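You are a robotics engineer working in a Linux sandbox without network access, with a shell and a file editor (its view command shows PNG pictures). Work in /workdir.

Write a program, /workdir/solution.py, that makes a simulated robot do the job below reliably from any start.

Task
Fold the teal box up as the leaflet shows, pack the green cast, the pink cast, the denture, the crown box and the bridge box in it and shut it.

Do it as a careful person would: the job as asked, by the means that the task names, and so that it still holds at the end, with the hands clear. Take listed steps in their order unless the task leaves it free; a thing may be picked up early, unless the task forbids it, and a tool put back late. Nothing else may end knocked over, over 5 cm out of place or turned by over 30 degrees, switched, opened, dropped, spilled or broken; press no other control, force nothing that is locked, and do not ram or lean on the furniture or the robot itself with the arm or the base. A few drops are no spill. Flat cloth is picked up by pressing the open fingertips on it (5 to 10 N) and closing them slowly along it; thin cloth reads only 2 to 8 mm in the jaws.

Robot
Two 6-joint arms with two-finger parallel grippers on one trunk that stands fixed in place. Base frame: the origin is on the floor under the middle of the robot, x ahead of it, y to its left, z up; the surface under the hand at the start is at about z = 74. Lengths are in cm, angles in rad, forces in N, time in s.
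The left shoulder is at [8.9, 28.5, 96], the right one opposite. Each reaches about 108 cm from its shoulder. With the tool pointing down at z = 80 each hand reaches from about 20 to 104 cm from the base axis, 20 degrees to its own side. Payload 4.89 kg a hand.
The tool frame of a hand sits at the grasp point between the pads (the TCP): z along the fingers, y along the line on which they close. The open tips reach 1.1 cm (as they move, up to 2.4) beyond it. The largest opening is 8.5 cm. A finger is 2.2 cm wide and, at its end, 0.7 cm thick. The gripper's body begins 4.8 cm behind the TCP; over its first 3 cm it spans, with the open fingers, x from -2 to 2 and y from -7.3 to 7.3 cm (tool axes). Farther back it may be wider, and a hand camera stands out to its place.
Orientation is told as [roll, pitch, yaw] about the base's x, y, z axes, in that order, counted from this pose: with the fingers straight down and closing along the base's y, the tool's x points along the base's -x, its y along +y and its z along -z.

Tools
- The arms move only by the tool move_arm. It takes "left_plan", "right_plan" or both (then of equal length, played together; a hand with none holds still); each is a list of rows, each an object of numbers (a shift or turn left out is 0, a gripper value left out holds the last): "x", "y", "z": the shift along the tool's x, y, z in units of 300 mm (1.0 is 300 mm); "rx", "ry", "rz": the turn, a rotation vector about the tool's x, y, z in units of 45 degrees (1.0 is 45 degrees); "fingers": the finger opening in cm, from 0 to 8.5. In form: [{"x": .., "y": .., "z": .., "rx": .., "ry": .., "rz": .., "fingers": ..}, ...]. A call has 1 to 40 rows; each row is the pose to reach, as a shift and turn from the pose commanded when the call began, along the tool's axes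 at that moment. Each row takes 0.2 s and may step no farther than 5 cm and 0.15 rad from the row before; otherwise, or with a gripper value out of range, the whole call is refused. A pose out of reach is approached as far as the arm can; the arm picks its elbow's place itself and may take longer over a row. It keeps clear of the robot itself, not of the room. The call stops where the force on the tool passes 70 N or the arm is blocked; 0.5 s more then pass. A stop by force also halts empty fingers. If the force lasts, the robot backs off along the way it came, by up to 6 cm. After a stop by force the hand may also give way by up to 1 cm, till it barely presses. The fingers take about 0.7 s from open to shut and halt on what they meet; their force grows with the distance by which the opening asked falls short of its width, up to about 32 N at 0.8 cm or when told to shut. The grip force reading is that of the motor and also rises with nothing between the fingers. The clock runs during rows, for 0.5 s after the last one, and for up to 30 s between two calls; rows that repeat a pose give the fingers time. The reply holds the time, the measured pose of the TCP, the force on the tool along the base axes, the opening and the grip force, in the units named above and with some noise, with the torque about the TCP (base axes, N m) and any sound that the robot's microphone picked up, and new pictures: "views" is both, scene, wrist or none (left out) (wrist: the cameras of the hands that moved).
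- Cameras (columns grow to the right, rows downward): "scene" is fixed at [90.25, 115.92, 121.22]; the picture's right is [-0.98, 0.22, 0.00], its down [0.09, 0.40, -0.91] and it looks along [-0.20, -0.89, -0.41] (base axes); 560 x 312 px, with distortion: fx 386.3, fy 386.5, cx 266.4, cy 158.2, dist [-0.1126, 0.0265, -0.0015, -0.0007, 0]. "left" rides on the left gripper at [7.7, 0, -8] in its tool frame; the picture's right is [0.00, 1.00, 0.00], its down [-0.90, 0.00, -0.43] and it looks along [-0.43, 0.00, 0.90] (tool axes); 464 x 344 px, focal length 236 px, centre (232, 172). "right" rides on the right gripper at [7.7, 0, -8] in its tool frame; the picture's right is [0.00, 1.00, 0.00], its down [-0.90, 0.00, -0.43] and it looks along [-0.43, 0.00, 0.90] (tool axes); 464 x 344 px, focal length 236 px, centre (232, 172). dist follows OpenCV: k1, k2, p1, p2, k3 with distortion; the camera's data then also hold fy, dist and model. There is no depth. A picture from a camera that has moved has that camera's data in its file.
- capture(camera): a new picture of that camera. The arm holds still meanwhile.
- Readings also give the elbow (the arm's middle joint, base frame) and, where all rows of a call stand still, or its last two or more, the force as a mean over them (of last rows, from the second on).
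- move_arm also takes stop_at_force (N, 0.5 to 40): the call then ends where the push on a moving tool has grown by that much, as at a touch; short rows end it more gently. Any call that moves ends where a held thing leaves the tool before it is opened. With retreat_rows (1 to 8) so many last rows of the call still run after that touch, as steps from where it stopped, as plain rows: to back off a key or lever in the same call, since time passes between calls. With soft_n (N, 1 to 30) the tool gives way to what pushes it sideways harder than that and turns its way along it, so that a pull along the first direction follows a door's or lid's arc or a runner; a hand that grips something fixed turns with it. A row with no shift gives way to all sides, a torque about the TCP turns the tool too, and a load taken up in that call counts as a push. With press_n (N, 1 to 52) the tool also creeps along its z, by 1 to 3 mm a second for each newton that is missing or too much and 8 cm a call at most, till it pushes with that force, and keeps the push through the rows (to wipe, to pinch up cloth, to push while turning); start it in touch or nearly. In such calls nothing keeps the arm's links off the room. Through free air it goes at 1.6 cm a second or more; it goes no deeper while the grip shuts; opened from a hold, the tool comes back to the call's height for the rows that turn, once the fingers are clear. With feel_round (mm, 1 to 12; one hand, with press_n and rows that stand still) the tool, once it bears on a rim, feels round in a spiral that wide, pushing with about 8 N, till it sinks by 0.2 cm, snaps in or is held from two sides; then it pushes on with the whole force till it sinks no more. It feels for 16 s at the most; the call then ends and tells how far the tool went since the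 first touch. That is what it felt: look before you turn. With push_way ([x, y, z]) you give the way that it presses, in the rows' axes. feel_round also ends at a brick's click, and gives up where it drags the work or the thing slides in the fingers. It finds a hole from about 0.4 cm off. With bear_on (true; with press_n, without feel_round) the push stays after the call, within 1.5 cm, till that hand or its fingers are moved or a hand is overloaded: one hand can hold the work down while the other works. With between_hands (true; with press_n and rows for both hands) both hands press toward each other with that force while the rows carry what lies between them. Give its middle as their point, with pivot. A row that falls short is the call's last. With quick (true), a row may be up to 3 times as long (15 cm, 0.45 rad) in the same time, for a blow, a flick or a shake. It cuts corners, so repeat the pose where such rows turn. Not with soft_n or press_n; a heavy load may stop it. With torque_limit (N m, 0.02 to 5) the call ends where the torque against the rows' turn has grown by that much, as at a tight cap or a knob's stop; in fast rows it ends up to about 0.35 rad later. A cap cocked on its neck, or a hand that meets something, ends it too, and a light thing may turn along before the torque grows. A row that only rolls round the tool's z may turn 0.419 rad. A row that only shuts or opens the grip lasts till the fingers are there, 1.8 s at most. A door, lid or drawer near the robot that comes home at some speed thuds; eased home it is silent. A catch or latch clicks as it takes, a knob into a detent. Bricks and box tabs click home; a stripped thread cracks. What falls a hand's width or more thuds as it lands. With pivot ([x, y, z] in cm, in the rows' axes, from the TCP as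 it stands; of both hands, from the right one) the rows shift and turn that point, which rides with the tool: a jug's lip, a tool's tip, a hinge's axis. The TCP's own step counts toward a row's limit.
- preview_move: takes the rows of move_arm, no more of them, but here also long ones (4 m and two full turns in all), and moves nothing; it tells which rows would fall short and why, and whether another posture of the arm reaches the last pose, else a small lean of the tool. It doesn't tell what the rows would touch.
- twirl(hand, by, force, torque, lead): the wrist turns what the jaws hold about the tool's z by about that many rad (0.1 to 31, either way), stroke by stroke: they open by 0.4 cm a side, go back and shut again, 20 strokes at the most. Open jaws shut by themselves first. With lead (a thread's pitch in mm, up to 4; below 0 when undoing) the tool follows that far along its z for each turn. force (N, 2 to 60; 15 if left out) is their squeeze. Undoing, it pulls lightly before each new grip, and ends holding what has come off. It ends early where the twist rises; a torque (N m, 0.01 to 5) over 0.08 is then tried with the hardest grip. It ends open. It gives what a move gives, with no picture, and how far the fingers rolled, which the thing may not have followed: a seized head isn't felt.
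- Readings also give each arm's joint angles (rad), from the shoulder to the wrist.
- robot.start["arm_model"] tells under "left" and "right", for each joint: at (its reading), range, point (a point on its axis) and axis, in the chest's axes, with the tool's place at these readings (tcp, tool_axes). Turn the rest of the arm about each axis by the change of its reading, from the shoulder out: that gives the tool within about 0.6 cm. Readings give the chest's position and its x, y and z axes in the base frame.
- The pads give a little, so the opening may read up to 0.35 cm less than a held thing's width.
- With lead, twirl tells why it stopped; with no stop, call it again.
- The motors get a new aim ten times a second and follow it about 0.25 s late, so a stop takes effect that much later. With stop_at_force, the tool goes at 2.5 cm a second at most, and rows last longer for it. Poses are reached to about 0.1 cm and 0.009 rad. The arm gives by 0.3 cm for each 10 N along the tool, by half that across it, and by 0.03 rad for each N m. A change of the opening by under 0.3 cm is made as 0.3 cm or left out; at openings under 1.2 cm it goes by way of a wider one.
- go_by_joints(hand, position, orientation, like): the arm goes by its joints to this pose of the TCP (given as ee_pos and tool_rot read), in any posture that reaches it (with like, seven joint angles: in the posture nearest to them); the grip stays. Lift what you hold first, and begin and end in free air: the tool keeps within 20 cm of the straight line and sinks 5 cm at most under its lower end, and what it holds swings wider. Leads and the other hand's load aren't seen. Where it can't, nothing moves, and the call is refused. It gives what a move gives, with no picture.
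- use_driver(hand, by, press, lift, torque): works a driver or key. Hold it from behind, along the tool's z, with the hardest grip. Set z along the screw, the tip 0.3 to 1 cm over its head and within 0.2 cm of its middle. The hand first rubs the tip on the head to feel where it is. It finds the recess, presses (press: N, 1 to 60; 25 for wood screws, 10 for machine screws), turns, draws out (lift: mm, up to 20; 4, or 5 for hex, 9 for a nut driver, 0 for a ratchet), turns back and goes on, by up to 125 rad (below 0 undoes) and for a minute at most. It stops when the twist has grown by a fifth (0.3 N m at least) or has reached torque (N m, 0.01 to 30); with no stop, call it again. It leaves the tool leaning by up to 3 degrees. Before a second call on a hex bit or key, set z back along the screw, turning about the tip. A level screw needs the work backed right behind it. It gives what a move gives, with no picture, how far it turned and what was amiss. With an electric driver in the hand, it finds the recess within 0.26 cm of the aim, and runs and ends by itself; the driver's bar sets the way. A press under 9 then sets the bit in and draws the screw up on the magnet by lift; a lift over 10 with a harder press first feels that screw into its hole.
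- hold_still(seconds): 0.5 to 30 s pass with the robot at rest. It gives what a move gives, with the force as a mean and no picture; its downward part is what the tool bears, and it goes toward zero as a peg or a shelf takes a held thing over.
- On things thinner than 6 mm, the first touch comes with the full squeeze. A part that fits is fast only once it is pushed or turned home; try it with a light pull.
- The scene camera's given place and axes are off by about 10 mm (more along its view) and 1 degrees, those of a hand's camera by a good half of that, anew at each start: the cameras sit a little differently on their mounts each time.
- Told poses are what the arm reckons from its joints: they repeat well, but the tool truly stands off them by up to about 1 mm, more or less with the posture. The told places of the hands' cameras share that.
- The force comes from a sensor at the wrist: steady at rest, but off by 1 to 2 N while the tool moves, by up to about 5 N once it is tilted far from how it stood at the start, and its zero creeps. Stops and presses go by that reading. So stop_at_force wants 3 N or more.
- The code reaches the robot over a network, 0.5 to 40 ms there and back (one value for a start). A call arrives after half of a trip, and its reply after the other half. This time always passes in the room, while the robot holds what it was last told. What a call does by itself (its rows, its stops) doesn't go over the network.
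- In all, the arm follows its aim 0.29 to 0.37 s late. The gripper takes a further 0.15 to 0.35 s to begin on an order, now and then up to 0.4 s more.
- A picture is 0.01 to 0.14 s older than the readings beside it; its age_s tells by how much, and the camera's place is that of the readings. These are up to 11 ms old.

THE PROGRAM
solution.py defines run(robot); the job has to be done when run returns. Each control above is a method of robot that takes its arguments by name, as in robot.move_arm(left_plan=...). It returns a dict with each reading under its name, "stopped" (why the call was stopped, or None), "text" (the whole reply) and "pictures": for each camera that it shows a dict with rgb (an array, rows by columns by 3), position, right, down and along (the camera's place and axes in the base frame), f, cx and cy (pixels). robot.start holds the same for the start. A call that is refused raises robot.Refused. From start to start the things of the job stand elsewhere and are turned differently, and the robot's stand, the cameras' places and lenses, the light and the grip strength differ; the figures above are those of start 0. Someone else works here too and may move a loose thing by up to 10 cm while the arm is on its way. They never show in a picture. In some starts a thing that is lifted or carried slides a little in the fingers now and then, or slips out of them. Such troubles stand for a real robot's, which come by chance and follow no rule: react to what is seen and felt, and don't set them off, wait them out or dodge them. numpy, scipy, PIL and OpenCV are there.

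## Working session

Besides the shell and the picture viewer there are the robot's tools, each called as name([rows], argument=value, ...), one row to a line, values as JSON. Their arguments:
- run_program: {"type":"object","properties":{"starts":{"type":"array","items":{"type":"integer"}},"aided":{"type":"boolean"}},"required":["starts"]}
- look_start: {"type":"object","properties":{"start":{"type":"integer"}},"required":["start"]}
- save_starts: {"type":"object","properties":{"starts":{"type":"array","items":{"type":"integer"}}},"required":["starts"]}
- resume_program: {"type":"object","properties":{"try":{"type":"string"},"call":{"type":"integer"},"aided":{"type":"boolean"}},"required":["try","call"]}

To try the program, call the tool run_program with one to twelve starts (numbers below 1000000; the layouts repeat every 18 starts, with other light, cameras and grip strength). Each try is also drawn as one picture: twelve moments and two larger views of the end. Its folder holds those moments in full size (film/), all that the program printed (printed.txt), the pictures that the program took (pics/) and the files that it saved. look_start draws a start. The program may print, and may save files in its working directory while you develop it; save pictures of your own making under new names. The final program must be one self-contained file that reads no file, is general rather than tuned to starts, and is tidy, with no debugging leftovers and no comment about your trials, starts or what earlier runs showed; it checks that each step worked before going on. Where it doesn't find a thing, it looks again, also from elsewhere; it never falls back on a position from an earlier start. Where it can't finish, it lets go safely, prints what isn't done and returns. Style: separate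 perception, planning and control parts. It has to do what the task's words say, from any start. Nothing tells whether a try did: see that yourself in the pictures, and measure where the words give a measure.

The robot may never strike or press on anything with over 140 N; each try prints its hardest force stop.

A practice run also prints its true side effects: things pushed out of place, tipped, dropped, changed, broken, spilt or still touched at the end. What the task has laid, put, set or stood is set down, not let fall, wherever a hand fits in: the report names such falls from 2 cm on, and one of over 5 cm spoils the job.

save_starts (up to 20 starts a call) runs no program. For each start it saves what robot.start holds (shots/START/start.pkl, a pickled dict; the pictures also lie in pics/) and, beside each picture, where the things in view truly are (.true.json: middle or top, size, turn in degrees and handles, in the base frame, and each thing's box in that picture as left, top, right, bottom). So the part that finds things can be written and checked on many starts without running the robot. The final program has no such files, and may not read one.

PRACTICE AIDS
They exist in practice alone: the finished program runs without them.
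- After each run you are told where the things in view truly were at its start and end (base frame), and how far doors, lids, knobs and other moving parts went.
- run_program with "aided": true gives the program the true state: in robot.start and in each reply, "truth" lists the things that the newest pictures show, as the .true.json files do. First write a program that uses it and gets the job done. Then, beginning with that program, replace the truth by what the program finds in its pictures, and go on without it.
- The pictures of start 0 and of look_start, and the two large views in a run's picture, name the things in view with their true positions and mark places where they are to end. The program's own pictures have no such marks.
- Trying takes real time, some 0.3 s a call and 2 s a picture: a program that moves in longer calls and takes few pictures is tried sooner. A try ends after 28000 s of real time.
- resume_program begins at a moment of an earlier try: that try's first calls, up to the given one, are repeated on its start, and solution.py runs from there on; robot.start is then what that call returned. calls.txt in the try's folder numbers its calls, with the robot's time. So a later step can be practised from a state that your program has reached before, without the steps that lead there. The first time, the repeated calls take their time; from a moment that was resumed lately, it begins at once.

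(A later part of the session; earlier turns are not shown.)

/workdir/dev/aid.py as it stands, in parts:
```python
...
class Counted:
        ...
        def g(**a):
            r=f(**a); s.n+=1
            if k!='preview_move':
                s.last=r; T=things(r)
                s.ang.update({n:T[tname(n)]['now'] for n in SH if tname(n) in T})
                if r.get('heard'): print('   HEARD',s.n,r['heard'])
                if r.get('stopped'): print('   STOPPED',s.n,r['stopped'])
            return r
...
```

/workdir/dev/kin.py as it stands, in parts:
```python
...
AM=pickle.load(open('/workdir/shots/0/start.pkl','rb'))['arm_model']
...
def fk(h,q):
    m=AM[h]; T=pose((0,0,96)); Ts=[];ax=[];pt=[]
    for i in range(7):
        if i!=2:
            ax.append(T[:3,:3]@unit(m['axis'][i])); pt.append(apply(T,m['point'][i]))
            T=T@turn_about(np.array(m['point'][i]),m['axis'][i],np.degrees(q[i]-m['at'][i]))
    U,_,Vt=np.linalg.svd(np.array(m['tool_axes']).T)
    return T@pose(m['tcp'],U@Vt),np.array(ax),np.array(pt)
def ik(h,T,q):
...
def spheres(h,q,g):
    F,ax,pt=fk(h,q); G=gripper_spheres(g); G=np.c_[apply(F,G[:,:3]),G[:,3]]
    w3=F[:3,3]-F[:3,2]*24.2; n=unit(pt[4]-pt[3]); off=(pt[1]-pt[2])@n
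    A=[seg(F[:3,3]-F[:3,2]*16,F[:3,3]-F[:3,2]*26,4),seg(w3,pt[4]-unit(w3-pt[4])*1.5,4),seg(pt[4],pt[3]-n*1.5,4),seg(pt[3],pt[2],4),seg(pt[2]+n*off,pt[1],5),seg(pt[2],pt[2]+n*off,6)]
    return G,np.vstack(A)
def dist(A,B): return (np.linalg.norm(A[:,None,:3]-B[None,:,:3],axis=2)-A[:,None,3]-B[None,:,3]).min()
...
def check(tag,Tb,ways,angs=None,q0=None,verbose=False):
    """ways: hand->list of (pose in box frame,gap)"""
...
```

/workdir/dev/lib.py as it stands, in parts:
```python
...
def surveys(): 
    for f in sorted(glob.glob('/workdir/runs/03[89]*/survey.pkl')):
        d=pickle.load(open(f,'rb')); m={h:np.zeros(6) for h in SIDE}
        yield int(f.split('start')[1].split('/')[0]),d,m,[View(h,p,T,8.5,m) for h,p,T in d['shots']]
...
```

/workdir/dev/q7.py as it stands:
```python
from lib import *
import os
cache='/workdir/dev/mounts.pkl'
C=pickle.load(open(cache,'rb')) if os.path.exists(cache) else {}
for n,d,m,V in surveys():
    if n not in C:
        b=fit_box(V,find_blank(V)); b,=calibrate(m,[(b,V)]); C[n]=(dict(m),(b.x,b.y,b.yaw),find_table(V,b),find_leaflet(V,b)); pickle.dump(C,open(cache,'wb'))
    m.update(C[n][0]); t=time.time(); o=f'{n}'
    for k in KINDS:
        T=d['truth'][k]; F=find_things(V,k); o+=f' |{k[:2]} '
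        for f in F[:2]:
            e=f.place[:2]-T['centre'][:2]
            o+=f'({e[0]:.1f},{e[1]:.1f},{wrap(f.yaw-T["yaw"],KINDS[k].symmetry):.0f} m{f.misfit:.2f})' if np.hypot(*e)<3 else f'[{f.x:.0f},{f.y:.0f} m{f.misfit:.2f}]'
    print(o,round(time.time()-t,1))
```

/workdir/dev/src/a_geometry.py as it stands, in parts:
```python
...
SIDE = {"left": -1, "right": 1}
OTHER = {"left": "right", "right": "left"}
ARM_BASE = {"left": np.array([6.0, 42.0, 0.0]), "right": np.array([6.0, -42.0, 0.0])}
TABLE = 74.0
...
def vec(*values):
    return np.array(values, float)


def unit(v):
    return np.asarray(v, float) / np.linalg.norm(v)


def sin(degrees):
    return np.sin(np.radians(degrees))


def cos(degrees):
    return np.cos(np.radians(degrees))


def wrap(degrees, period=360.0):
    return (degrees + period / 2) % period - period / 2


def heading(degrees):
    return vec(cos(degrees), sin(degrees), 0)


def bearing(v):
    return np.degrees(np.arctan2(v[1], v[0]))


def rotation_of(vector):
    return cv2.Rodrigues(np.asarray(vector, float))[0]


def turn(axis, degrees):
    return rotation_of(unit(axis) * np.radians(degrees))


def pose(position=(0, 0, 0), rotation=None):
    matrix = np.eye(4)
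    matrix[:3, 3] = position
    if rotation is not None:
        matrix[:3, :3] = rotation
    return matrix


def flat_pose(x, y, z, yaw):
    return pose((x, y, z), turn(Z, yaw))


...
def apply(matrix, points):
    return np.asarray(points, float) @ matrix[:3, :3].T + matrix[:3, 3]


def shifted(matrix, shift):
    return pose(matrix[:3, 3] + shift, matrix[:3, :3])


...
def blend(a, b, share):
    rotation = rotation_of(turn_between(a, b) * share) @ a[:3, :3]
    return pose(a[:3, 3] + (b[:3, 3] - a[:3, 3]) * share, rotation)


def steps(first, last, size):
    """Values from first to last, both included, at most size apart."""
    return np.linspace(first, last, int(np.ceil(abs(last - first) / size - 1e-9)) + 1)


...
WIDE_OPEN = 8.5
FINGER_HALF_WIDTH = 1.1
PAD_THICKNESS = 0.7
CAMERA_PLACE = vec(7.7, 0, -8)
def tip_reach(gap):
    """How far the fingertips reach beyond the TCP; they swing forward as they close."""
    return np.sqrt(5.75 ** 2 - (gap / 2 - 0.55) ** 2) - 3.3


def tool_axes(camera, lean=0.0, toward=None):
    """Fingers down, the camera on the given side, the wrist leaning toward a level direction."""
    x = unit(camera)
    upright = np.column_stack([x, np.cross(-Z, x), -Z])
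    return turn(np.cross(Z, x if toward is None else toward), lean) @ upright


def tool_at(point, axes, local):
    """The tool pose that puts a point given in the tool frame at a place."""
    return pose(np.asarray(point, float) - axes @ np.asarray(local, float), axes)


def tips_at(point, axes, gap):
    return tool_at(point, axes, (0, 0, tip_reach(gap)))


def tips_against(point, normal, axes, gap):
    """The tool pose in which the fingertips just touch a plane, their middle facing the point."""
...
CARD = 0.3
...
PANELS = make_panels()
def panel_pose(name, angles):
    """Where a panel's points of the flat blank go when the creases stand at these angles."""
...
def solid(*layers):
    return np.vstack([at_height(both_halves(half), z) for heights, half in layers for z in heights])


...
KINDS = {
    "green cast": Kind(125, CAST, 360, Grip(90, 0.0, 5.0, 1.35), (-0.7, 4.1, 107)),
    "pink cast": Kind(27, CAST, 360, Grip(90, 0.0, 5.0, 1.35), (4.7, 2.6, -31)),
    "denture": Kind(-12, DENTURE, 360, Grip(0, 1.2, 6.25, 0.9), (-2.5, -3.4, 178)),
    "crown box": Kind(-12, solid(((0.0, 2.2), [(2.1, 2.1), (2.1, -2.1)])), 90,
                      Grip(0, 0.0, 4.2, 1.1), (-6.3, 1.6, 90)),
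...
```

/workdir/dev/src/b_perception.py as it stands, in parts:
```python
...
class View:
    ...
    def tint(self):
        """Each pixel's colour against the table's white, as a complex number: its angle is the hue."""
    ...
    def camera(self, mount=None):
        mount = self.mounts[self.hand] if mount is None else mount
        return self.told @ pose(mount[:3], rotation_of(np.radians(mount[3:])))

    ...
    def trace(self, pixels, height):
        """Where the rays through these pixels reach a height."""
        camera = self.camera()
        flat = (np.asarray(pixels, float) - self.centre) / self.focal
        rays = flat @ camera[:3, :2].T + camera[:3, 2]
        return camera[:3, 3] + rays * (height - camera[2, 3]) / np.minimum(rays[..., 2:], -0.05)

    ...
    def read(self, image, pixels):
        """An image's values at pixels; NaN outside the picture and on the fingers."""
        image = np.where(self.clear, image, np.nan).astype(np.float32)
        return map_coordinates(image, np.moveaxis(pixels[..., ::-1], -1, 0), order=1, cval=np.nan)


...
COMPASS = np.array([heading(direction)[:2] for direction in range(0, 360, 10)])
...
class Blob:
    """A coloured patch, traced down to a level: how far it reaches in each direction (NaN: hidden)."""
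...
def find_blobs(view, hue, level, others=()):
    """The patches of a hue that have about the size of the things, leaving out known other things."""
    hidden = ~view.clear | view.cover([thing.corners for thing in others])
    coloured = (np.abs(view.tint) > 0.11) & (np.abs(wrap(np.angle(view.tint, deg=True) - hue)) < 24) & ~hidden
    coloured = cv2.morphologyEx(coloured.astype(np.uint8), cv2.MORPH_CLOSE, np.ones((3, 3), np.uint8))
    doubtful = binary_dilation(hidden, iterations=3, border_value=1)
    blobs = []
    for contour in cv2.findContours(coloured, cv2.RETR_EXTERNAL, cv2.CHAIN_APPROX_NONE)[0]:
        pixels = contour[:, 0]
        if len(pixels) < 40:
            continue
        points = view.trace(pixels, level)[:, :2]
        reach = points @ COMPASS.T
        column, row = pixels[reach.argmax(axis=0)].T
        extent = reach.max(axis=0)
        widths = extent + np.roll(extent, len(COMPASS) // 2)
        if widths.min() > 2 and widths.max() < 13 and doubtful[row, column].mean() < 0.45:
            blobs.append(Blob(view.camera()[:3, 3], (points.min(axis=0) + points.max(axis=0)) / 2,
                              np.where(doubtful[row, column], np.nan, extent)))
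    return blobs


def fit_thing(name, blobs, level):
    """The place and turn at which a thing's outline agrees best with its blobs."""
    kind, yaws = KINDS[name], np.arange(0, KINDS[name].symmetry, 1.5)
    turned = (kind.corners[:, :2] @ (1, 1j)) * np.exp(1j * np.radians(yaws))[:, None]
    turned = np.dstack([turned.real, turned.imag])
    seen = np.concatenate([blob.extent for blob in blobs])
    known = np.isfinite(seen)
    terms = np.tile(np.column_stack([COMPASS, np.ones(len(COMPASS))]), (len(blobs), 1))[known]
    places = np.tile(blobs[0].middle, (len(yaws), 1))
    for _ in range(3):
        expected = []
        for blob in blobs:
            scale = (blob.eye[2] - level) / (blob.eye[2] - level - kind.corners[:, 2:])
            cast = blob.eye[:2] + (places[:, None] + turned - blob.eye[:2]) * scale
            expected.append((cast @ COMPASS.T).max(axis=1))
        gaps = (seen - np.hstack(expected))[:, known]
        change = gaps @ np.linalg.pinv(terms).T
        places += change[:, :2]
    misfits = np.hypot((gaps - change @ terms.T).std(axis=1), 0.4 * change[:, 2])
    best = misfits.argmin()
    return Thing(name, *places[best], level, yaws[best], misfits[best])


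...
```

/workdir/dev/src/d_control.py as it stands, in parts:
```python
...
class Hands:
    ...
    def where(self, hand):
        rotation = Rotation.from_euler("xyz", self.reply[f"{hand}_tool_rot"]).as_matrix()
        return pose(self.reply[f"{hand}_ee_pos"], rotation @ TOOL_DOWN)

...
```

```bash
cd /workdir/dev && python3 - <<'E'
b=open('src/b_perception.py').read()
i=b.index('    doubtful = binary_dilation(hidden'); j=b.index('def fit_thing')
b=b[:i]+'''    doubtful = binary_dilation(hidden, iterations=3, border_value=1)
    blobs = []
    for contour in cv2.findContours(coloured, cv2.RETR_EXTERNAL, cv2.CHAIN_APPROX_NONE)[0]:
        if len(contour) < 40:
            continue
        inside = cv2.fillPoly(np.zeros_like(coloured), [contour], 1) > 0
        whole = cv2.fillConvexPoly(np.zeros_like(coloured), cv2.convexHull(contour), 1) > 0
        tints = view.tint[whole & ~view.teal & ~hidden]
        if abs(wrap(np.angle(tints.sum(), deg=True) - hue)) > 19:
            continue
        strength = np.abs(view.tint)
        pixels = np.argwhere(inside & (strength > 0.4 * np.percentile(strength[inside], 80)))[:, ::-1]
        points = view.trace(pixels, level)[:, :2]
        reach = points @ COMPASS.T
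        column, row = pixels[reach.argmax(axis=0)].T
        extent = reach.max(axis=0)
        widths = extent + np.roll(extent, len(COMPASS) // 2)
        if widths.min() > 2 and widths.max() < 13 and doubtful[row, column].mean() < 0.45:
            blobs.append(Blob(view.camera()[:3, 3], (points.min(axis=0) + points.max(axis=0)) / 2,
                              np.where(doubtful[row, column], np.nan, extent)))
    return blobs


'''+b[j:]
open('src/b_perception.py','w').write(b)
E
python3 q7.py
cat > q8.py <<'E'
from lib import *
C=pickle.load(open('/workdir/dev/mounts.pkl','rb'))
D={k:[] for k in KINDS}
for n,d,m,V in surveys():
    m.update(C[n][0])
    for k in KINDS:
        T=d['truth'][k]
        for v in V:
            for b in find_blobs(v,KINDS[k].hue,74):
                if np.linalg.norm(b.middle-T['centre'][:2])<3 and np.linalg.norm(b.eye-T['centre'])<60: D[k].append((b,flat_pose(*T['centre'][:2],74,T['yaw'])))
def res(c,data):
    R=[];B=[]
    for b,F in data:
        P=apply(F,c); cast=b.eye[:2]+(P[:,:2]-b.eye[:2])*(b.eye[2]-74)/(b.eye[2]-P[:,2:]); g=b.extent-(cast@COMPASS.T).max(0); k=np.isfinite(g)
        A=np.c_[COMPASS,np.ones(36)][k]; s=np.linalg.solve(A.T@A+np.diag([3,3,6]),A.T@g[k]); R.append(np.r_[g[k]-A@s,s*np.sqrt([3,3,6])]); B.append(s)
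    return np.concatenate(R),np.array(B)
for k in KINDS: r,B=res(KINDS[k].corners,D[k]); print(k,len(D[k]),r.std(),B.mean(0),B.std(0))
def cast(v): return solid(((0.,v[0]),[tuple(p) for p in v[3:11].reshape(-1,2)]),((v[1],),[tuple(p) for p in v[11:].reshape(-1,2)]))
v0=np.r_[1.,2.4,0,np.ravel([(2.5,2.9),(3.3,1.7),(2.3,-1.5),(0.1,-2.9)]),np.ravel([(2.9,2.4),(2.9,1.3),(2.1,-1.2),(.8,-2.4)])]
s=least_squares(lambda v:np.r_[res(cast(v),D['green cast']+D['pink cast'])[0],.3*(v-v0)],v0,loss='soft_l1',f_scale=.1); print(s.x,s.fun.std())
def den(v): return solid(((v[0],),[tuple(p) for p in v[2:12].reshape(-1,2)]),((v[1],),[tuple(p) for p in v[12:].reshape(-1,2)]))
h=np.ravel([(3.15,2.75),(3.1,1.2),(2.6,-0.7),(1.8,-2.0),(0.7,-2.75)]); v0=np.r_[.2,1.1,h,h]
s=least_squares(lambda v:np.r_[res(den(v),D['denture'])[0],.3*(v-v0)],v0,loss='soft_l1',f_scale=.1); print(s.x,s.fun.std())
E
python3 q8.py
```

```text
18 |gr (0.0,0.1,-2 m0.23)[48,61 m1.29] |pi (0.0,-0.0,-1 m0.24)[134,99 m0.62] |de [142,93 m0.20][135,100 m0.30] |cr (0.0,-0.2,-2 m0.25) |br (-0.1,-0.1,0 m0.21) 0.5
20 |gr (0.2,0.1,-1 m0.24)[92,-38 m0.78] |pi (0.0,0.1,-2 m0.27)[134,99 m0.58] |de [142,93 m0.20](-0.1,-0.2,1 m0.31) |cr (0.1,0.0,2 m0.23) |br (-0.0,-0.0,-1 m0.18) 0.4
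37 |gr (0.1,0.2,-1 m0.29) |pi [138,97 m0.25](0.1,0.2,-2 m0.25) |de (-0.2,-0.2,1 m0.28)[139,96 m0.29] |cr (0.1,-0.2,0 m0.19) |br (0.1,-0.1,0 m0.21) 0.4
39 |gr (0.0,-0.1,-2 m0.26) |pi (-0.0,0.3,-2 m0.25)[138,96 m0.36] |de [138,97 m0.25](-0.1,0.1,0 m0.32) |cr (-0.1,-0.1,-2 m0.19) |br (-0.0,0.0,-1 m0.19) 0.4
42 |gr (0.3,0.3,-2 m0.43)[78,94 m1.25] |pi (0.2,0.4,2 m0.44)[138,96 m0.57] |de [138,97 m0.33](0.0,0.0,0 m0.34) |cr (0.0,0.0,0 m0.16) |br (0.0,0.0,1 m0.18) 0.4
43 |gr (-0.1,0.2,-3 m0.31)[101,-81 m0.77] |pi (0.1,0.5,-1 m0.29)[137,95 m0.58] |de [139,97 m0.34](0.1,0.1,-0 m0.36) |cr (-0.1,0.2,-0 m0.19) |br (0.1,0.1,-0 m0.23) 0.4
46 |gr (-0.1,0.2,-0 m0.30) |pi (-0.2,0.2,0 m0.26)[134,106 m0.64] |de [141,100 m0.27](-0.3,0.1,-0 m0.32) |cr (-0.2,0.1,-1 m0.14) |br (-0.2,0.1,-1 m0.19)[137,97 m1.35] 0.4
47 |gr (0.1,0.4,0 m0.27)[87,-74 m0.70] |pi (0.2,0.4,1 m0.24)[138,95 m0.46] |de [139,96 m0.33](0.1,0.1,-1 m0.37) |cr (0.1,0.0,0 m0.18) |br (0.0,0.0,-1 m0.20) 0.4
51 |gr (-0.2,0.0,-0 m0.27)[93,-38 m1.22] |pi (0.3,0.3,2 m0.36)[139,97 m0.60] |de (-0.1,-0.1,-2 m0.32)[139,97 m0.35] |cr (0.1,-0.1,0 m0.22) |br (-0.0,0.0,-0 m0.19) 0.4
52 |gr (0.1,0.3,2 m0.18)[31,55 m0.62] |pi (0.1,0.5,0 m0.22)[135,100 m0.59] |de [141,93 m0.29][78,-5 m0.33] |cr (0.1,0.1,0 m0.22) |br (0.0,0.2,-2 m0.13) 0.4
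green cast 12 0.11599634282403437 [-0.07 -0.   -0.16] [0.11 0.11 0.03]
pink cast 12 0.12525665738787425 [-0.12  0.07 -0.14] [0.14 0.15 0.02]
denture 32 0.270100854678644 [-0.09  0.02 -0.47] [0.2  0.21 0.14]
crown box 25 0.18358523381137892 [-0.    0.02 -0.28] [0.12 0.17 0.09]
bridge box 36 0.20937246705368703 [-0.01  0.05 -0.31] [0.09 0.19 0.15]
[ 1.07  2.14  0.    2.48  2.73  3.18  1.43  2.05 -1.92  0.55 -2.71  2.69  2.26  2.78  1.35  1.92 -1.28  0.58 -2.32] 0.08303173434713365
[ 0.21  0.75  2.85  2.32  2.82  1.31  2.29 -0.57  1.57 -1.73  0.61 -2.39  2.4   2.52  2.54  1.36  2.02 -0.54  1.31 -1.72  0.16 -2.39] 0.15959068641957888
```

```bash
cd /workdir/dev && cp -r src src_old1 && python3 - <<'E'
b=open('src/b_perception.py').read()
i=b.index('        inside = cv2.fillPoly(np.zeros_like(coloured)'); j=b.index('        points = view.trace(pixels, level)')
b=b[:i]+'''        pixels = contour[:, 0]
        whole = cv2.fillConvexPoly(np.zeros_like(coloured), cv2.convexHull(contour), 1) > 0
        if abs(wrap(np.angle(view.tint[whole & ~view.teal & ~hidden].sum(), deg=True) - hue)) > 19:
            continue
'''+b[j:]
open('src/b_perception.py','w').write(b)
E
cat > src/c_planning.py <<'E'
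# ======================================================================================
# Planning
# ======================================================================================
# A way is a list of waypoints; a waypoint is (tool pose, finger gap).  The ways for folding
# and shutting are given in the box frame.


def placed(frame, way):
    return [(frame @ tool, gap) for tool, gap in way]


def beside(waypoint, x, y, z):
    return shifted(waypoint[0], vec(x, y, z)), waypoint[1]


def above(waypoint, height):
    return beside(waypoint, 0, 0, height)


def backed_off(waypoint, distance):
    return waypoint[0] @ pose((0, 0, -distance)), waypoint[1]


def half_turned(waypoint):
    return waypoint[0] @ pose(rotation=turn(Z, 180)), waypoint[1]


# ---- Getting about ----

UPRIGHT_REACH = 88.0


def homeward(hand, point):
    return (ARM_BASE[hand] - point) * (1, 1, 0)


def stretch(hand, point):
    return np.linalg.norm(homeward(hand, point))


def posture(hand, tool):
    """A tool pose as place, tilt (a rotation vector) and the wrist's twist from camera-toward-home."""
    axis = np.cross(-Z, tool[:3, 2])
    tilt = axis / max(np.linalg.norm(axis), 1e-9) * np.arctan2(np.linalg.norm(axis), -tool[2, 2])
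    camera = rotation_of(-tilt) @ tool[:3, 0]
    twist = wrap(bearing(camera) - bearing(homeward(hand, tool[:3, 3])) - 12) + 12
    return np.concatenate([tool[:3, 3], tilt, [twist]])


def twist_of(hand, tool):
    return posture(hand, tool)[6]


def plan_swing(hand, start, goal, gap=None):
    """A straight way on which the wrist turns the way round that its joint allows."""
    a, b = posture(hand, start), posture(hand, goal)
    way = []
    for share in steps(0, 1, 1 / (1 + abs(b - a)[6] // 50))[1:]:
        place, tilt, twist = np.split(a + share * (b - a), (3, 6))
        axes = tool_axes(heading(bearing(homeward(hand, place)) + twist[0]))
        way.append((pose(place, rotation_of(tilt) @ axes), gap))
    return way


def plan_view(hand, target, distance, twist=0.0, lean=0.0):
    """The tool pose from which the hand's camera sees a point, clear of the fingers."""
    home = unit(homeward(hand, target))
    axes = tool_axes(turn(Z, twist) @ home, lean, home)
    return tool_at(target, axes, CAMERA_PLACE + distance * vec(-0.15, 0, 0.99))


def plan_rest(hand):
    return pose((40, -SIDE[hand] * 52, TABLE + 38), tool_axes(-X))


def plan_standby(hand):
    """Above and beside the box, with all of it in the camera's view."""
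    return pose((SIDE[hand] * 17, 2, 25), tool_axes(SIDE[hand] * X)), WIDE_OPEN


# ---- Picking up a flat panel ----

SCOOP_LEAN = 30.0


@dataclass(frozen=True)
class Edge:
    """A free edge of the flat blank at which a panel is picked up.

    Both fingers end up under the panel, or astride it.
    """
    middle: tuple
    outward: tuple
    gap: float
    lift: float
    astride: bool = False


def side_edge(hand):
    return Edge((SIDE[hand] * 15.05, 0.0), (SIDE[hand], 0), WIDE_OPEN, 0.6)


FRONT_EDGE = Edge((0.0, -19.5), (0, -1), 5.0, 0.9)
WING_EDGE = Edge((-13.65, 23.0), (-1, 0), 4.6, 0.9, astride=True)


def edge_pose(edge, lifter, bearer, lean=0.0):
    """Both fingertips beside an edge, each given as (way in past the edge, height)."""
    outward = vec(*edge.outward, 0)
    along = np.cross(-Z, outward)
    half = edge.gap / 2 + PAD_THICKNESS / 2
    tips = (bearer, lifter) if edge.astride else (lifter, bearer)
    a, b = (vec(*edge.middle, height) - inward * outward + s * half * along
            for s, (inward, height) in zip((1, -1), tips))
    y = unit(a - b)
    z = tool_axes(outward, lean)[:, 2]
    z = unit(z - y * (z @ y))
    axes = np.column_stack([np.cross(y, z), y, z])
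    return tool_at((a + b) / 2, axes, (-FINGER_HALF_WIDTH, 0, tip_reach(edge.gap))), edge.gap


def plan_bite(edge, bite):
    """One fingertip on the table, pushed against the edge by this much."""
    return edge_pose(edge, (bite, 0.0), (bite - 0.5, 0.0))


def plan_scoop(edge, bite):
    """One fingertip lifts the edge a little by friction; the other one gets under it."""
    clear = bite - 0.5
    lifted, waiting, under = (bite + 0.05, edge.lift), (clear, 0.0), (bite + 0.05, 0.0)
    then, last = ((clear - 0.2, 1.0), (clear - 0.4, 1.3)) if edge.astride else ((clear, 0.6), (bite, 1.15))
    return ([edge_pose(edge, (bite + 0.02, edge.lift / 2), waiting)] + [edge_pose(edge, lifted, waiting)] * 4
            + [edge_pose(edge, lifted, under)] * 3
            + [edge_pose(edge, (clear, edge.lift), under)] * 3
            + [edge_pose(edge, then, (bite + 0.15, 0.6), SCOOP_LEAN / 2),
               edge_pose(edge, last, (bite + 0.35, 1.15), SCOOP_LEAN)])


# ---- Folding ----

def plan_hold(hand, x, y, lean=0.0, toward=None, gap=WIDE_OPEN):
    """The fingertips on the box's floor."""
    axes = tool_axes(SIDE[hand] * X, lean, toward)
    return tips_against(vec(x, y, CARD), Z, axes, gap), gap


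def carry_panel(name, edge, angles, lean, overlap):
    """The fingers' sides bear a panel's edge; once it is steep, their tips push its outer face."""
    frame = panel_pose(name, angles)
    axes = tool_axes(vec(*edge.outward, 0), lean)
    corner = apply(frame, vec(*edge.middle, 0))
    down_the_face, normal = frame[:3, :3] @ -vec(*edge.outward, 0), frame[:3, :3] @ -Z
    along = axes[:, 2] if axes[:, 2] @ normal > 0 and normal[2] < 0 else down_the_face
    return tool_at(corner + overlap * along, axes, (-FINGER_HALF_WIDTH, 0, tip_reach(edge.gap))), edge.gap


def push_panel(name, angles, point, axes, gap):
    """The fingertips against the outer face of a panel, at a point given in the flat blank."""
    frame = panel_pose(name, angles)
    return tips_against(apply(frame, vec(*point, 0)), frame[:3, :3] @ -Z, axes, gap), gap


def plan_side(hand, first, last):
    name, edge, s = f"{hand} side", side_edge(hand), SIDE[hand]
    way = []
    for angle in steps(first, last, 8):
        if angle < 100:
            overlap = np.interp(angle, (20, 50, 100), (0.7, 1.1, 0.8))
            way.append(carry_panel(name, edge, {name: angle}, SCOOP_LEAN, overlap))
        else:
            axes = tool_axes(s * X, np.interp(angle, (100, 150), (SCOOP_LEAN, 5)))
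            way.append(push_panel(name, {name: angle}, (s * 13.9, 0), axes, edge.gap))
    return way


def plan_ear(hand, end, first, last):
    """The shut fingers push an ear round its upright crease."""
    s, e = SIDE[hand], -1 if end == "front" else 1
    name = f"{hand} {end} ear"
    axes = tool_axes(s * X, 10, unit(vec(s, e, 0)))
    return [push_panel(name, {f"{hand} side": np.interp(angle, (70, 130), (90, 88)), name: angle},
                       (s * 11.7, e * 11.7), axes, 0.0) for angle in steps(first, last, 10)]


def front_angles(total):
    """How the three creases of the front share a turn of the inner wall that is pushed at its end.

    While the inner wall presses the ears down, the front wall is drawn out a little, so that
    the sides can come upright behind it.
    """
    marks = (0, 35, 102, 117, 150, 172, 190, 210, 240, 255, 270)
    wall = np.interp(total, marks, (0, 15, 90, 90, 90, 89, 89, 90, 90, 90, 90))
    top = np.interp(total, marks, (0, 10, 6, 14, 46, 69, 86, 96, 96, 94, 90))
    return {"front wall": wall, "wall top": top, "inner wall": total - wall - top}


def plan_front(first, last):
    """The fingers raise the front wall by the inner wall's edge."""
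    return [carry_panel("inner wall", FRONT_EDGE, front_angles(total), SCOOP_LEAN,
                        np.interp(total, (20, 60, 100), (1.0, 1.6, 1.0))) for total in steps(first, last, 6)]


def plan_roll(first, last):
    """One finger rolls the inner wall over while the other one backs the front wall."""
    way = []
    for total in steps(first, last, 5):
        frame = panel_pose("inner wall", front_angles(total))
        reach = np.interp(total, (100, 150, 185, 215, 245), (18.5, 17.9, 17.6, 18.1, 18.9))
        point, normal = apply(frame, vec(0, -reach, 0)), frame[:3, :3] @ -Z
        axes = tool_axes(X, np.interp(total, (120, 180), (SCOOP_LEAN, 0)), -Y)
        inward = -axes[:, 1]
        corners = [-0.35 * inward, 0.35 * inward, 0.95 * inward - 0.65 * axes[:, 2]]
        tip = point + normal * max(-corner @ normal for corner in corners) - 0.35 * inward
        gap = 5.0 if total < 205 else tip[1] + np.interp(total, (205, 235), (9.4, 8.4))
        way.append((tool_at(tip, axes, (0, -gap / 2, tip_reach(gap))), gap))
    return way


def astride_front(gap, height):
    """One finger against the outside of the front wall, the other one in the box."""
    return tips_at(vec(0, max(gap, 0.95) / 2 - 8.35, height), tool_axes(X), max(gap, 1.0)), gap


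def on_wall_top(x, lean=0.0):
    return tips_against(vec(x, -7.75, 5.8), Z, tool_axes(X, lean, -Y), 0.0), 0.0


def plan_raise_lid(first, last):
    """The rear finger bears the left wing, and with it the lid and the back wall."""
    way, gap = [], WING_EDGE.gap
    for angle in steps(first, last, 6):
        edge = apply(panel_pose("left wing", {"back wall": angle}), vec(-13.65, 25.0, 0))
        axes = turn(Z, np.interp(angle, (25, 50), (-14, 0))) @ tool_axes(-X, SCOOP_LEAN)
        overlap = np.interp(angle, (6, 25, 60), (0.9, 1.8, 2.8))
        way.append((tool_at(edge, axes, (-FINGER_HALF_WIDTH, gap / 2, tip_reach(gap) - overlap)), gap))
    return way


UPRIGHT = {"back wall": 86, "lid": 4}


def pinch_panel(name, angles, tip, slant, camera, gap):
    """The fingers astride a panel, from the flap's end, their tips at a point of the flat blank."""
    z = -turn(Z, -slant) @ Y
    x = camera * np.cross(-z, Z)
    axes = np.column_stack([x, np.cross(z, x), z])
    return panel_pose(name, angles) @ tips_at(vec(*tip, CARD / 2), axes, CARD), gap


def pinch_wing(hand, angle, gap=0.0, lid=UPRIGHT):
    s = SIDE[hand]
    return pinch_panel(f"{hand} wing", {**lid, f"{hand} wing": angle}, (s * 11.6, 23.3), s * 25, s, gap)


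def pinch_flap(angles, gap=0.0):
    return pinch_panel("flap", angles, (-3.0, 29.7), -10, -1, gap)


def plan_flap(start, first, last):
    """The pinching fingers turn the flap and let the back wall settle where it is out of the way."""
    return [pinch_flap({"flap": angle,
                        "back wall": np.interp(angle, (0, 45), (start["back wall"], 42)),
                        "lid": np.interp(angle, (0, 45), (start["lid"], 8))}) for angle in steps(first, last, 8)]


# ---- Shutting ----

def lid_angles(total):
    return {"back wall": min(total, 89), "lid": max(0, total - 89)}


def plan_sweep(first, last):
    """The open fingers stand behind the lid's far crease and bring it up and over."""
    way, gap = [], 4.0
    for total in steps(first, last, 8):
        crease = apply(panel_pose("lid", lid_angles(total)), vec(-3.5, 28.85, 0))
        axes = tool_axes(-Y, np.interp(total, (30, 70, 100, 130), (28, 5, -4, -10)), Y)
        if total < 95:
            way.append((tool_at(crease, axes, (FINGER_HALF_WIDTH + 0.1, 0, tip_reach(gap) - 1.8)), gap))
        else:
            way.append(push_panel("lid", lid_angles(total), (-3.5, 27.4), axes, gap))
    return way


def cup_crease(name, lid, place, reach, depth, fold, slant=0.0):
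    """One fingertip on the outer face of a panel, the other on that of the panel it hangs from.

    The wrist slants along the crease toward the flap's end, or toward the right side.
    """
    panel = PANELS[name]
    outward = vec(*panel.outward, 0)
    along = np.abs(np.cross(outward, Z))
    crease = vec(*panel.crease, 0) * (1 - along) + place * along
    on_parent = crease - reach * outward
    on_panel = (crease + (depth * cos(fold) + CARD / 2 * sin(fold)) * outward
                + (depth * sin(fold) + CARD / 2 * (1 - cos(fold))) * Z)
    inward = np.cross(np.cross(outward, Z), unit(on_panel - on_parent))
    z, x = cos(slant) * inward - sin(slant) * along, sin(slant) * inward + cos(slant) * along
    gap = np.linalg.norm(on_panel - on_parent)
    local = tool_at((on_panel + on_parent) / 2, np.column_stack([x, np.cross(z, x), z]),
                    (FINGER_HALF_WIDTH * np.sign(slant), 0, tip_reach(gap)))
    return panel_pose(panel.parent, lid_angles(89 + lid)) @ local, gap


def cup_wing(hand, lid, fold):
    return cup_crease(f"{hand} wing", lid, 24.8, 4.0, 2.6, fold, 42)


def cup_flap(lid, fold):
    return cup_crease("flap", lid, 1.0, 4.0, 2.3, fold)


def cup_back(lid):
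    return half_turned(cup_crease("lid", lid, -3.0, 2.5, 3.0, lid - 4))
E
cat > chk6.py <<'E'
from kin import *
from dataclasses import dataclass
exec(open('src/c_planning.py').read())
L,R='left','right'
def stages():
    S={}
    for h in SIDE:
        o=OTHER[h]
        S['side '+h]={h:plan_scoop(side_edge(h),.4)[::6]+plan_side(h,20,160)[::3],o:[plan_hold(o,SIDE[o]*4,0,12)]}
        for end in('front','back'): S[f'ear {h} {end}']={h:plan_ear(h,end,-60,150)[::5],o:[plan_hold(o,SIDE[o]*4,2.5 if end=='front' else -2,10)]}
    hl=[plan_hold(L,-3.5,5.5,25,unit([-1,1,0]),0)]
    S['front']={R:plan_scoop(FRONT_EDGE,.4)[::6]+plan_front(16,99)[::4],L:hl}
    S['roll']={R:plan_roll(40,250)[::6],L:hl}
    hr=[plan_hold(R,3.5,-.5,18,gap=6)]
    S['lid']={L:plan_scoop(WING_EDGE,.4)[::6]+plan_raise_lid(8,92)[::4]+[pinch_wing(L,a) for a in(0,60,120)],R:hr}
    S['rwing']={R:[backed_off(pinch_wing(R,0,4),7)]+[pinch_wing(R,a) for a in(0,50,110)]+[backed_off(pinch_wing(R,50,3),9)],L:[pinch_wing(L,50)]}
    st={'back wall':50,'lid':0}
    S['flap']={L:[backed_off(pinch_flap(st,6),6)]+plan_flap(st,0,105)[::3],R:hr}
    S['sweep']={L:[beside(plan_sweep(30,30)[0],0,3,8)]+plan_sweep(30,128)[::3],R:[on_wall_top(2,32)]}
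    w=cup_wing(R,20,35); S['hook']={R:[beside(w,8,-2,1),beside(w,4,1,0),w],L:plan_sweep(113,113)}
    S['cup']={h:[cup_wing(h,25,35),cup_wing(h,25,110),cup_wing(h,45,110),cup_wing(h,68,110)] for h in SIDE}
    S['tuck']={R:[backed_off(cup_flap(60,38),6),cup_flap(65,120),cup_flap(78,120),cup_flap(90,0)],L:[cup_back(68)]}
    S['standby']={h:[plan_standby(h)] for h in SIDE}
    return S
def margin(Tb,ways):
    q={h:np.array(AM[h]['at']) for h in ways}; n=max(map(len,ways.values())); out=dict(elbow=9,lim=9,arm=99,err=0,j5=9)
    for h in ways:
        F=fk(h,q[h])[0]
        for T,_ in plan_swing(h,F,Tb@ways[h][0][0]):
            for s in(.25,.5,.75,1): q[h],e=ik(h,blend(F,T,s),q[h])
            F=T
    for i in range(n):
        S={}
        for h,w in ways.items():
            T,g=w[min(i,len(w)-1)]; q[h],e=ik(h,Tb@T,q[h]); r=np.array(AM[h]['range'])
            out['err']=max(out['err'],e); out['elbow']=min(out['elbow'],q[h][3]); out['j5']=min(out['j5'],abs(np.sin(q[h][5])))
            out['lim']=min(out['lim'],np.minimum(q[h]-r[:,0],r[:,1]-q[h])[[0,1,4,5,6]].min(),2.86-q[h][3]); G,A=spheres(h,q[h],g); S[h]=np.vstack([G[::3],A])
        out['arm']=min(out['arm'],dist(S[L],S[R]))
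    return out
if __name__=='__main__':
    import sys
    S=stages()
    for p in eval(sys.argv[1]):
        Tb=flat_pose(p[0],p[1],74,p[2]); M={k:margin(Tb,w) for k,w in S.items()}; o=str(p)
        for key in('elbow','lim','j5','arm'):
            ks=sorted(M,key=lambda k:M[k][key])[:2 if key in('elbow','arm') else 1]; o+=f' | {key} '+' '.join(f'{k}:{M[k][key]:.2f}' for k in ks)
        print(o,[k for k in M if M[k]['err']>.1] or '',flush=True)
E
time python3 chk6.py "[(54,5.3,-66),(50,5,-66),(50,12,-66),(50,12,-52),(54,14,-52),(50,16,-45),(48,8,-56),(52,2,-76),(46,12,-60),(54,8,-56)]"
```

```text
(54, 5.3, -66) | elbow sweep:0.48 flap:0.52 | lim side left:0.35 | j5 cup:0.85 | arm side right:1.83 side left:1.83 
(50, 5, -66) | elbow sweep:0.78 flap:0.80 | lim side left:0.25 | j5 cup:0.85 | arm side right:1.83 side left:1.83 
(50, 12, -66) | elbow flap:0.83 sweep:0.84 | lim cup:0.19 | j5 cup:0.85 | arm side left:1.84 side right:1.84 
(50, 12, -52) | elbow hook:0.51 cup:0.82 | lim side left:0.07 | j5 cup:0.82 | arm side left:1.83 side right:1.84 
(54, 14, -52) | elbow hook:0.03 cup:0.50 | lim hook:0.00 | j5 cup:0.83 | arm side left:1.83 side right:1.84 ['hook']
(50, 16, -45) | elbow hook:0.03 cup:0.51 | lim side left:-0.00 | j5 cup:0.81 | arm side left:1.83 side right:1.84 ['side left', 'hook']
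(48, 8, -56) | elbow hook:0.87 cup:1.08 | lim side left:0.09 | j5 cup:0.83 | arm side left:1.83 side right:1.84 
(52, 2, -76) | elbow flap:0.03 sweep:0.03 | lim front:0.38 | j5 cup:0.85 | arm side right:1.83 side left:1.83 ['flap', 'sweep']
(46, 12, -60) | elbow hook:0.91 cup:1.09 | lim side left:0.02 | j5 cup:0.85 | arm side left:1.84 side right:1.84 
(54, 8, -56) | elbow hook:0.52 cup:0.83 | lim side left:0.25 | j5 cup:0.82 | arm side right:1.83 side left:1.83 
real	0m5.604s
user	0m5.436s
sys	0m0.277s
```

```bash
cd /workdir/dev && cat > chk7.py <<'E'
from chk6 import *
import itertools,sys
S=stages(); S={k:S[k] for k in('side left','side right','ear left front','front','flap','sweep','hook','cup','tuck','rwing','lid')}
rows=[]
for x,y,a in itertools.product((48,52,56,60),(-2,3,8,13,18),(-74,-66,-58,-50)):
    Tb=flat_pose(x,y,74,a); M={k:margin(Tb,w) for k,w in S.items()}
    d=lambda h,p:stretch(h,apply(Tb,p))
    rows.append((x,y,a,d(L,(-3.5,35,0)),min(M[k]['elbow'] for k in('flap','sweep')),d(R,(20,-3,0)),d(R,(20,8,0)),M['hook']['elbow'],d(L,(-25,0,0)),M['side left']['lim'],min(M[k]['lim'] for k in M if k not in('side left','hook','flap','sweep')),min(M[k]['elbow'] for k in M if k not in('hook','flap','sweep')),min(M[k]['arm'] for k in M)))
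r=np.array(rows); np.save('map.npy',r)
for i,j in((3,4),(5,7),(6,7),(8,9)):
    o=r[np.argsort(r[:,i])][::4]; print(' '.join(f'{a:.0f}:{b:.2f}' for a,b in o[:,[i,j]]))
ok=(r[:,4]>.4)&(r[:,7]>.4)&(r[:,9]>.1)
print(r[ok][:,[0,1,2,3,4,5,7,8,9,10,11,12]])
Tb=flat_pose(50,12,74,-52); check('sl',Tb,S['side left']); 
for i in(0,3,6): q=ik(L,Tb@S['side left'][L][i][0],AM[L]['at'])[0]; print(q)
E
python3 chk7.py
```

```text
67:1.28 69:1.25 71:1.13 72:1.08 73:0.94 75:0.92 75:0.74 76:0.72 77:0.80 78:0.70 79:0.68 80:0.61 81:0.63 81:0.51 82:0.32 83:0.04 85:0.03 85:0.03 87:0.03 89:0.03
49:1.36 54:1.18 55:1.10 57:1.05 58:0.99 59:0.91 60:0.89 61:0.88 62:0.74 63:0.71 63:0.67 65:0.54 65:0.48 66:0.41 67:0.45 68:0.03 69:0.03 70:0.03 71:0.03 74:0.03
60:1.36 64:1.18 66:1.10 68:1.04 69:0.99 70:0.92 71:0.87 72:0.88 73:0.77 73:0.71 74:0.70 75:0.66 76:0.47 76:0.42 77:0.45 79:0.30 80:0.03 81:0.03 82:0.03 85:0.03
26:-0.00 30:0.06 32:0.13 33:0.16 34:0.18 35:0.23 36:0.24 37:0.26 38:0.28 39:0.32 39:0.32 40:0.34 41:0.37 41:0.39 43:0.42 43:0.44 44:0.47 45:0.49 47:0.53 48:0.58
[[ 4.80000000e+01 -2.00000000e+00 -7.40000000e+01  8.08535116e+01
   4.88986602e-01  4.88841603e+01  1.35886042e+00  4.03904174e+01
   3.55121154e-01  2.13652620e-01  1.11878447e+00  1.83461979e+00]
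 [ 4.80000000e+01 -2.00000000e+00 -6.60000000e+01  7.72617125e+01
   7.99126329e-01  5.16412101e+01  1.25469466e+00  3.82237236e+01
   2.94202436e-01  1.26906785e-01  1.26884128e+00  1.83448757e+00]
 [ 4.80000000e+01 -2.00000000e+00 -5.80000000e+01  7.33577875e+01
   1.04018891e+00  5.44563923e+01  1.15495091e+00  3.66941921e+01
   2.56044718e-01  5.87666782e-02  1.33634424e+00  1.83433965e+00]
 [ 4.80000000e+01 -2.00000000e+00 -5.00000000e+01  6.91716241e+01
   1.25256510e+00  5.72704099e+01  1.06138275e+00  3.59144573e+01
   2.42961828e-01  1.77135451e-02  1.26935852e+00  1.83417958e+00]
 [ 4.80000000e+01  3.00000000e+00 -7.40000000e+01  7.90721669e+01
   6.18325795e-01  5.11286580e+01  1.27770198e+00  3.81667558e+01
   2.95010844e-01  3.01540155e-01  1.20406907e+00  1.83463496e+00]
 [ 4.80000000e+01  3.00000000e+00 -6.60000000e+01  7.56882034e+01
   8.70237484e-01  5.38228891e+01  1.16011172e+00  3.56992914e+01
   2.21812902e-01  2.52941551e-01  1.31560329e+00  1.83452416e+00]
 [ 4.80000000e+01  3.00000000e+00 -5.80000000e+01  7.19827647e+01
   1.08488561e+00  5.66126441e+01  1.04427720e+00  3.38153184e+01
   1.70578457e-01  1.81498928e-01  1.23181320e+00  1.83439921e+00]
 [ 4.80000000e+01  3.00000000e+00 -5.00000000e+01  6.79816210e+01
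   1.27991255e+00  5.94340587e+01  9.31529938e-01  3.26551582e+01
   1.45630089e-01  1.33773980e-01  1.15352563e+00  1.83425976e+00]
 [ 4.80000000e+01  8.00000000e+00 -7.40000000e+01  7.75727066e+01
   6.86736964e-01  5.37458669e+01  1.17595904e+00  3.64968036e+01
   2.53675626e-01  2.08880850e-01  1.27312515e+00  1.83508166e+00]
 [ 4.80000000e+01  8.00000000e+00 -6.60000000e+01  7.44179820e+01
   9.21168075e-01  5.63648135e+01  1.04632306e+00  3.37316731e+01
   1.67213913e-01  2.13374790e-01  1.20481024e+00  1.83492514e+00]
 [ 4.80000000e+01  1.30000000e+01 -7.40000000e+01  7.63717359e+01
   7.24142930e-01  5.66841843e+01  1.04874071e+00  3.54588789e+01
   2.34230654e-01  1.28329991e-01  1.18604769e+00  1.83526939e+00]
 [ 4.80000000e+01  1.30000000e+01 -6.60000000e+01  7.34667813e+01
   9.41351629e-01  5.92206130e+01  9.07671633e-01  3.24224018e+01
   1.35587294e-01  1.22124660e-01  1.07386543e+00  1.83516241e+00]
 [ 4.80000000e+01  1.80000000e+01 -7.40000000e+01  7.54835034e+01
   7.41410889e-01  5.98963713e+01  8.94044331e-01  3.51090803e+01
   2.37966979e-01  6.55291461e-02  1.04726583e+00  1.83490702e+00]
 [ 4.80000000e+01  1.80000000e+01 -6.60000000e+01  7.28470993e+01
   9.37157860e-01  6.23471717e+01  7.28002832e-01  3.18527628e+01
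   1.30579380e-01  4.44741360e-02  9.15208752e-01  1.83459473e+00]
 [ 5.20000000e+01 -2.00000000e+00 -6.60000000e+01  8.10294780e+01
   5.14555122e-01  5.53350463e+01  1.09967182e+00  4.16137683e+01
   3.89280941e-01  1.81760551e-01  1.10372607e+00  1.83444289e+00]
 [ 5.20000000e+01 -2.00000000e+00 -5.80000000e+01  7.71750006e+01
   8.35409054e-01  5.81543859e+01  9.89100447e-01  3.99058878e+01
   3.44818866e-01  1.26521300e-01  1.19751832e+00  1.83430576e+00]
 [ 5.20000000e+01 -2.00000000e+00 -5.00000000e+01  7.30288160e+01
   1.08395454e+00  6.09619619e+01  8.83567339e-01  3.89010376e+01
   3.23669714e-01  1.00469606e-01  1.12609614e+00  1.83415357e+00]
 [ 5.20000000e+01  3.00000000e+00 -6.60000000e+01  7.95305490e+01
   6.14982183e-01  5.73764425e+01  9.96810993e-01  3.93076593e+01
   3.24197117e-01  3.00815445e-01  1.17693547e+00  1.83448088e+00]
 [ 5.20000000e+01  3.00000000e+00 -5.80000000e+01  7.58691910e+01
   8.86857986e-01  6.01782801e+01  8.64906346e-01  3.72758891e+01
   2.68167204e-01  2.39561992e-01  1.08638575e+00  1.83436223e+00]
 [ 5.20000000e+01  3.00000000e+00 -5.00000000e+01  7.19026786e+01
   1.11377069e+00  6.29989546e+01  7.31730042e-01  3.59138112e+01
   2.35768068e-01  2.04070571e-01  1.00117748e+00  1.83422733e+00]
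 [ 5.20000000e+01  8.00000000e+00 -6.60000000e+01  7.83226669e+01
   6.80953402e-01  5.97674240e+01  8.69464240e-01  3.75297008e+01
   2.75968438e-01  2.99409203e-01  1.05869461e+00  1.83450804e+00]
 [ 5.20000000e+01  8.00000000e+00 -5.80000000e+01  7.48751465e+01
   9.20098633e-01  6.25373344e+01  7.05680593e-01  3.51639578e+01
   2.06578898e-01  3.14987419e-01  9.52154337e-01  1.83440381e+00]
 [ 5.20000000e+01  8.00000000e+00 -5.00000000e+01  7.11110569e+01
   1.12885398e+00  6.53557631e+01  5.20887761e-01  3.34112697e+01
   1.60155294e-01  3.13730131e-01  8.46918617e-01  1.83428510e+00]
 [ 5.20000000e+01  1.30000000e+01 -6.60000000e+01  7.74194553e+01
   7.08295569e-01  6.24678620e+01  7.06420637e-01  3.63574588e+01
   2.47988489e-01  2.18088875e-01  9.15289427e-01  1.83495463e+00]
 [ 5.20000000e+01  1.30000000e+01 -5.80000000e+01  7.42053974e+01
   9.36661825e-01  6.51951762e+01  4.78630124e-01  3.36677287e+01
   1.64585478e-01  2.25351611e-01  7.83635238e-01  1.83489049e+00]
 [ 5.20000000e+01  1.80000000e+01 -7.40000000e+01  7.94430281e+01
   4.12275175e-01  6.29333535e+01  7.00100635e-01  3.91090788e+01
   3.47648582e-01  1.72818484e-01  8.87358504e-01  1.83487297e+00]
 [ 5.20000000e+01  1.80000000e+01 -6.60000000e+01  7.68316600e+01
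   7.03087846e-01  6.54394574e+01  4.72558443e-01  3.58503999e+01
   2.42597621e-01  1.50946635e-01  7.32359356e-01  1.83526493e+00]
 [ 5.60000000e+01 -2.00000000e+00 -5.80000000e+01  8.10098540e+01
   5.63616142e-01  6.18899549e+01  7.89443423e-01  4.32492315e+01
   4.37664556e-01  2.02317928e-01  1.03998133e+00  1.83427880e+00]
 [ 5.60000000e+01 -2.00000000e+00 -5.00000000e+01  7.69006005e+01
   8.86312923e-01  6.46901983e+01  6.59357910e-01  4.20563099e+01
   4.09913617e-01  1.88445981e-01  9.61108532e-01  1.83413011e+00]
 [ 5.60000000e+01  3.00000000e+00 -5.80000000e+01  7.97668470e+01
   6.34247294e-01  6.37954491e+01  6.36749567e-01  4.08351326e+01
   3.67919966e-01  3.06311342e-01  9.17420188e-01  1.83433190e+00]
 [ 5.60000000e+01  3.00000000e+00 -5.00000000e+01  7.58319826e+01
   9.20045389e-01  6.66132812e+01  4.48653337e-01  3.93095957e+01
   3.29714662e-01  2.81586091e-01  8.18962122e-01  1.83419814e+00]
 [ 5.60000000e+01  8.00000000e+00 -5.80000000e+01  7.88219722e+01
   6.77231999e-01  6.60253900e+01  4.08384025e-01  3.89168354e+01
   3.13020246e-01  3.99829008e-01  7.61787651e-01  1.83437307e+00]]
sl {'arm': 1.83, 'table': 3.13, 'err': 0.01} | l elbow>2.29 j5 1.10..1.62 j6 -1.06..-0.66 | r elbow>1.60 j5 1.36..1.36 j6 -1.68..-1.68
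[ 0.13  0.32  0.    2.51  2.85  1.59 -0.84]
[-0.21  0.52  0.    2.78  3.55  1.1  -1.06]
[-0.06  0.35  0.    2.67  3.34  1.15 -0.9 ]
```

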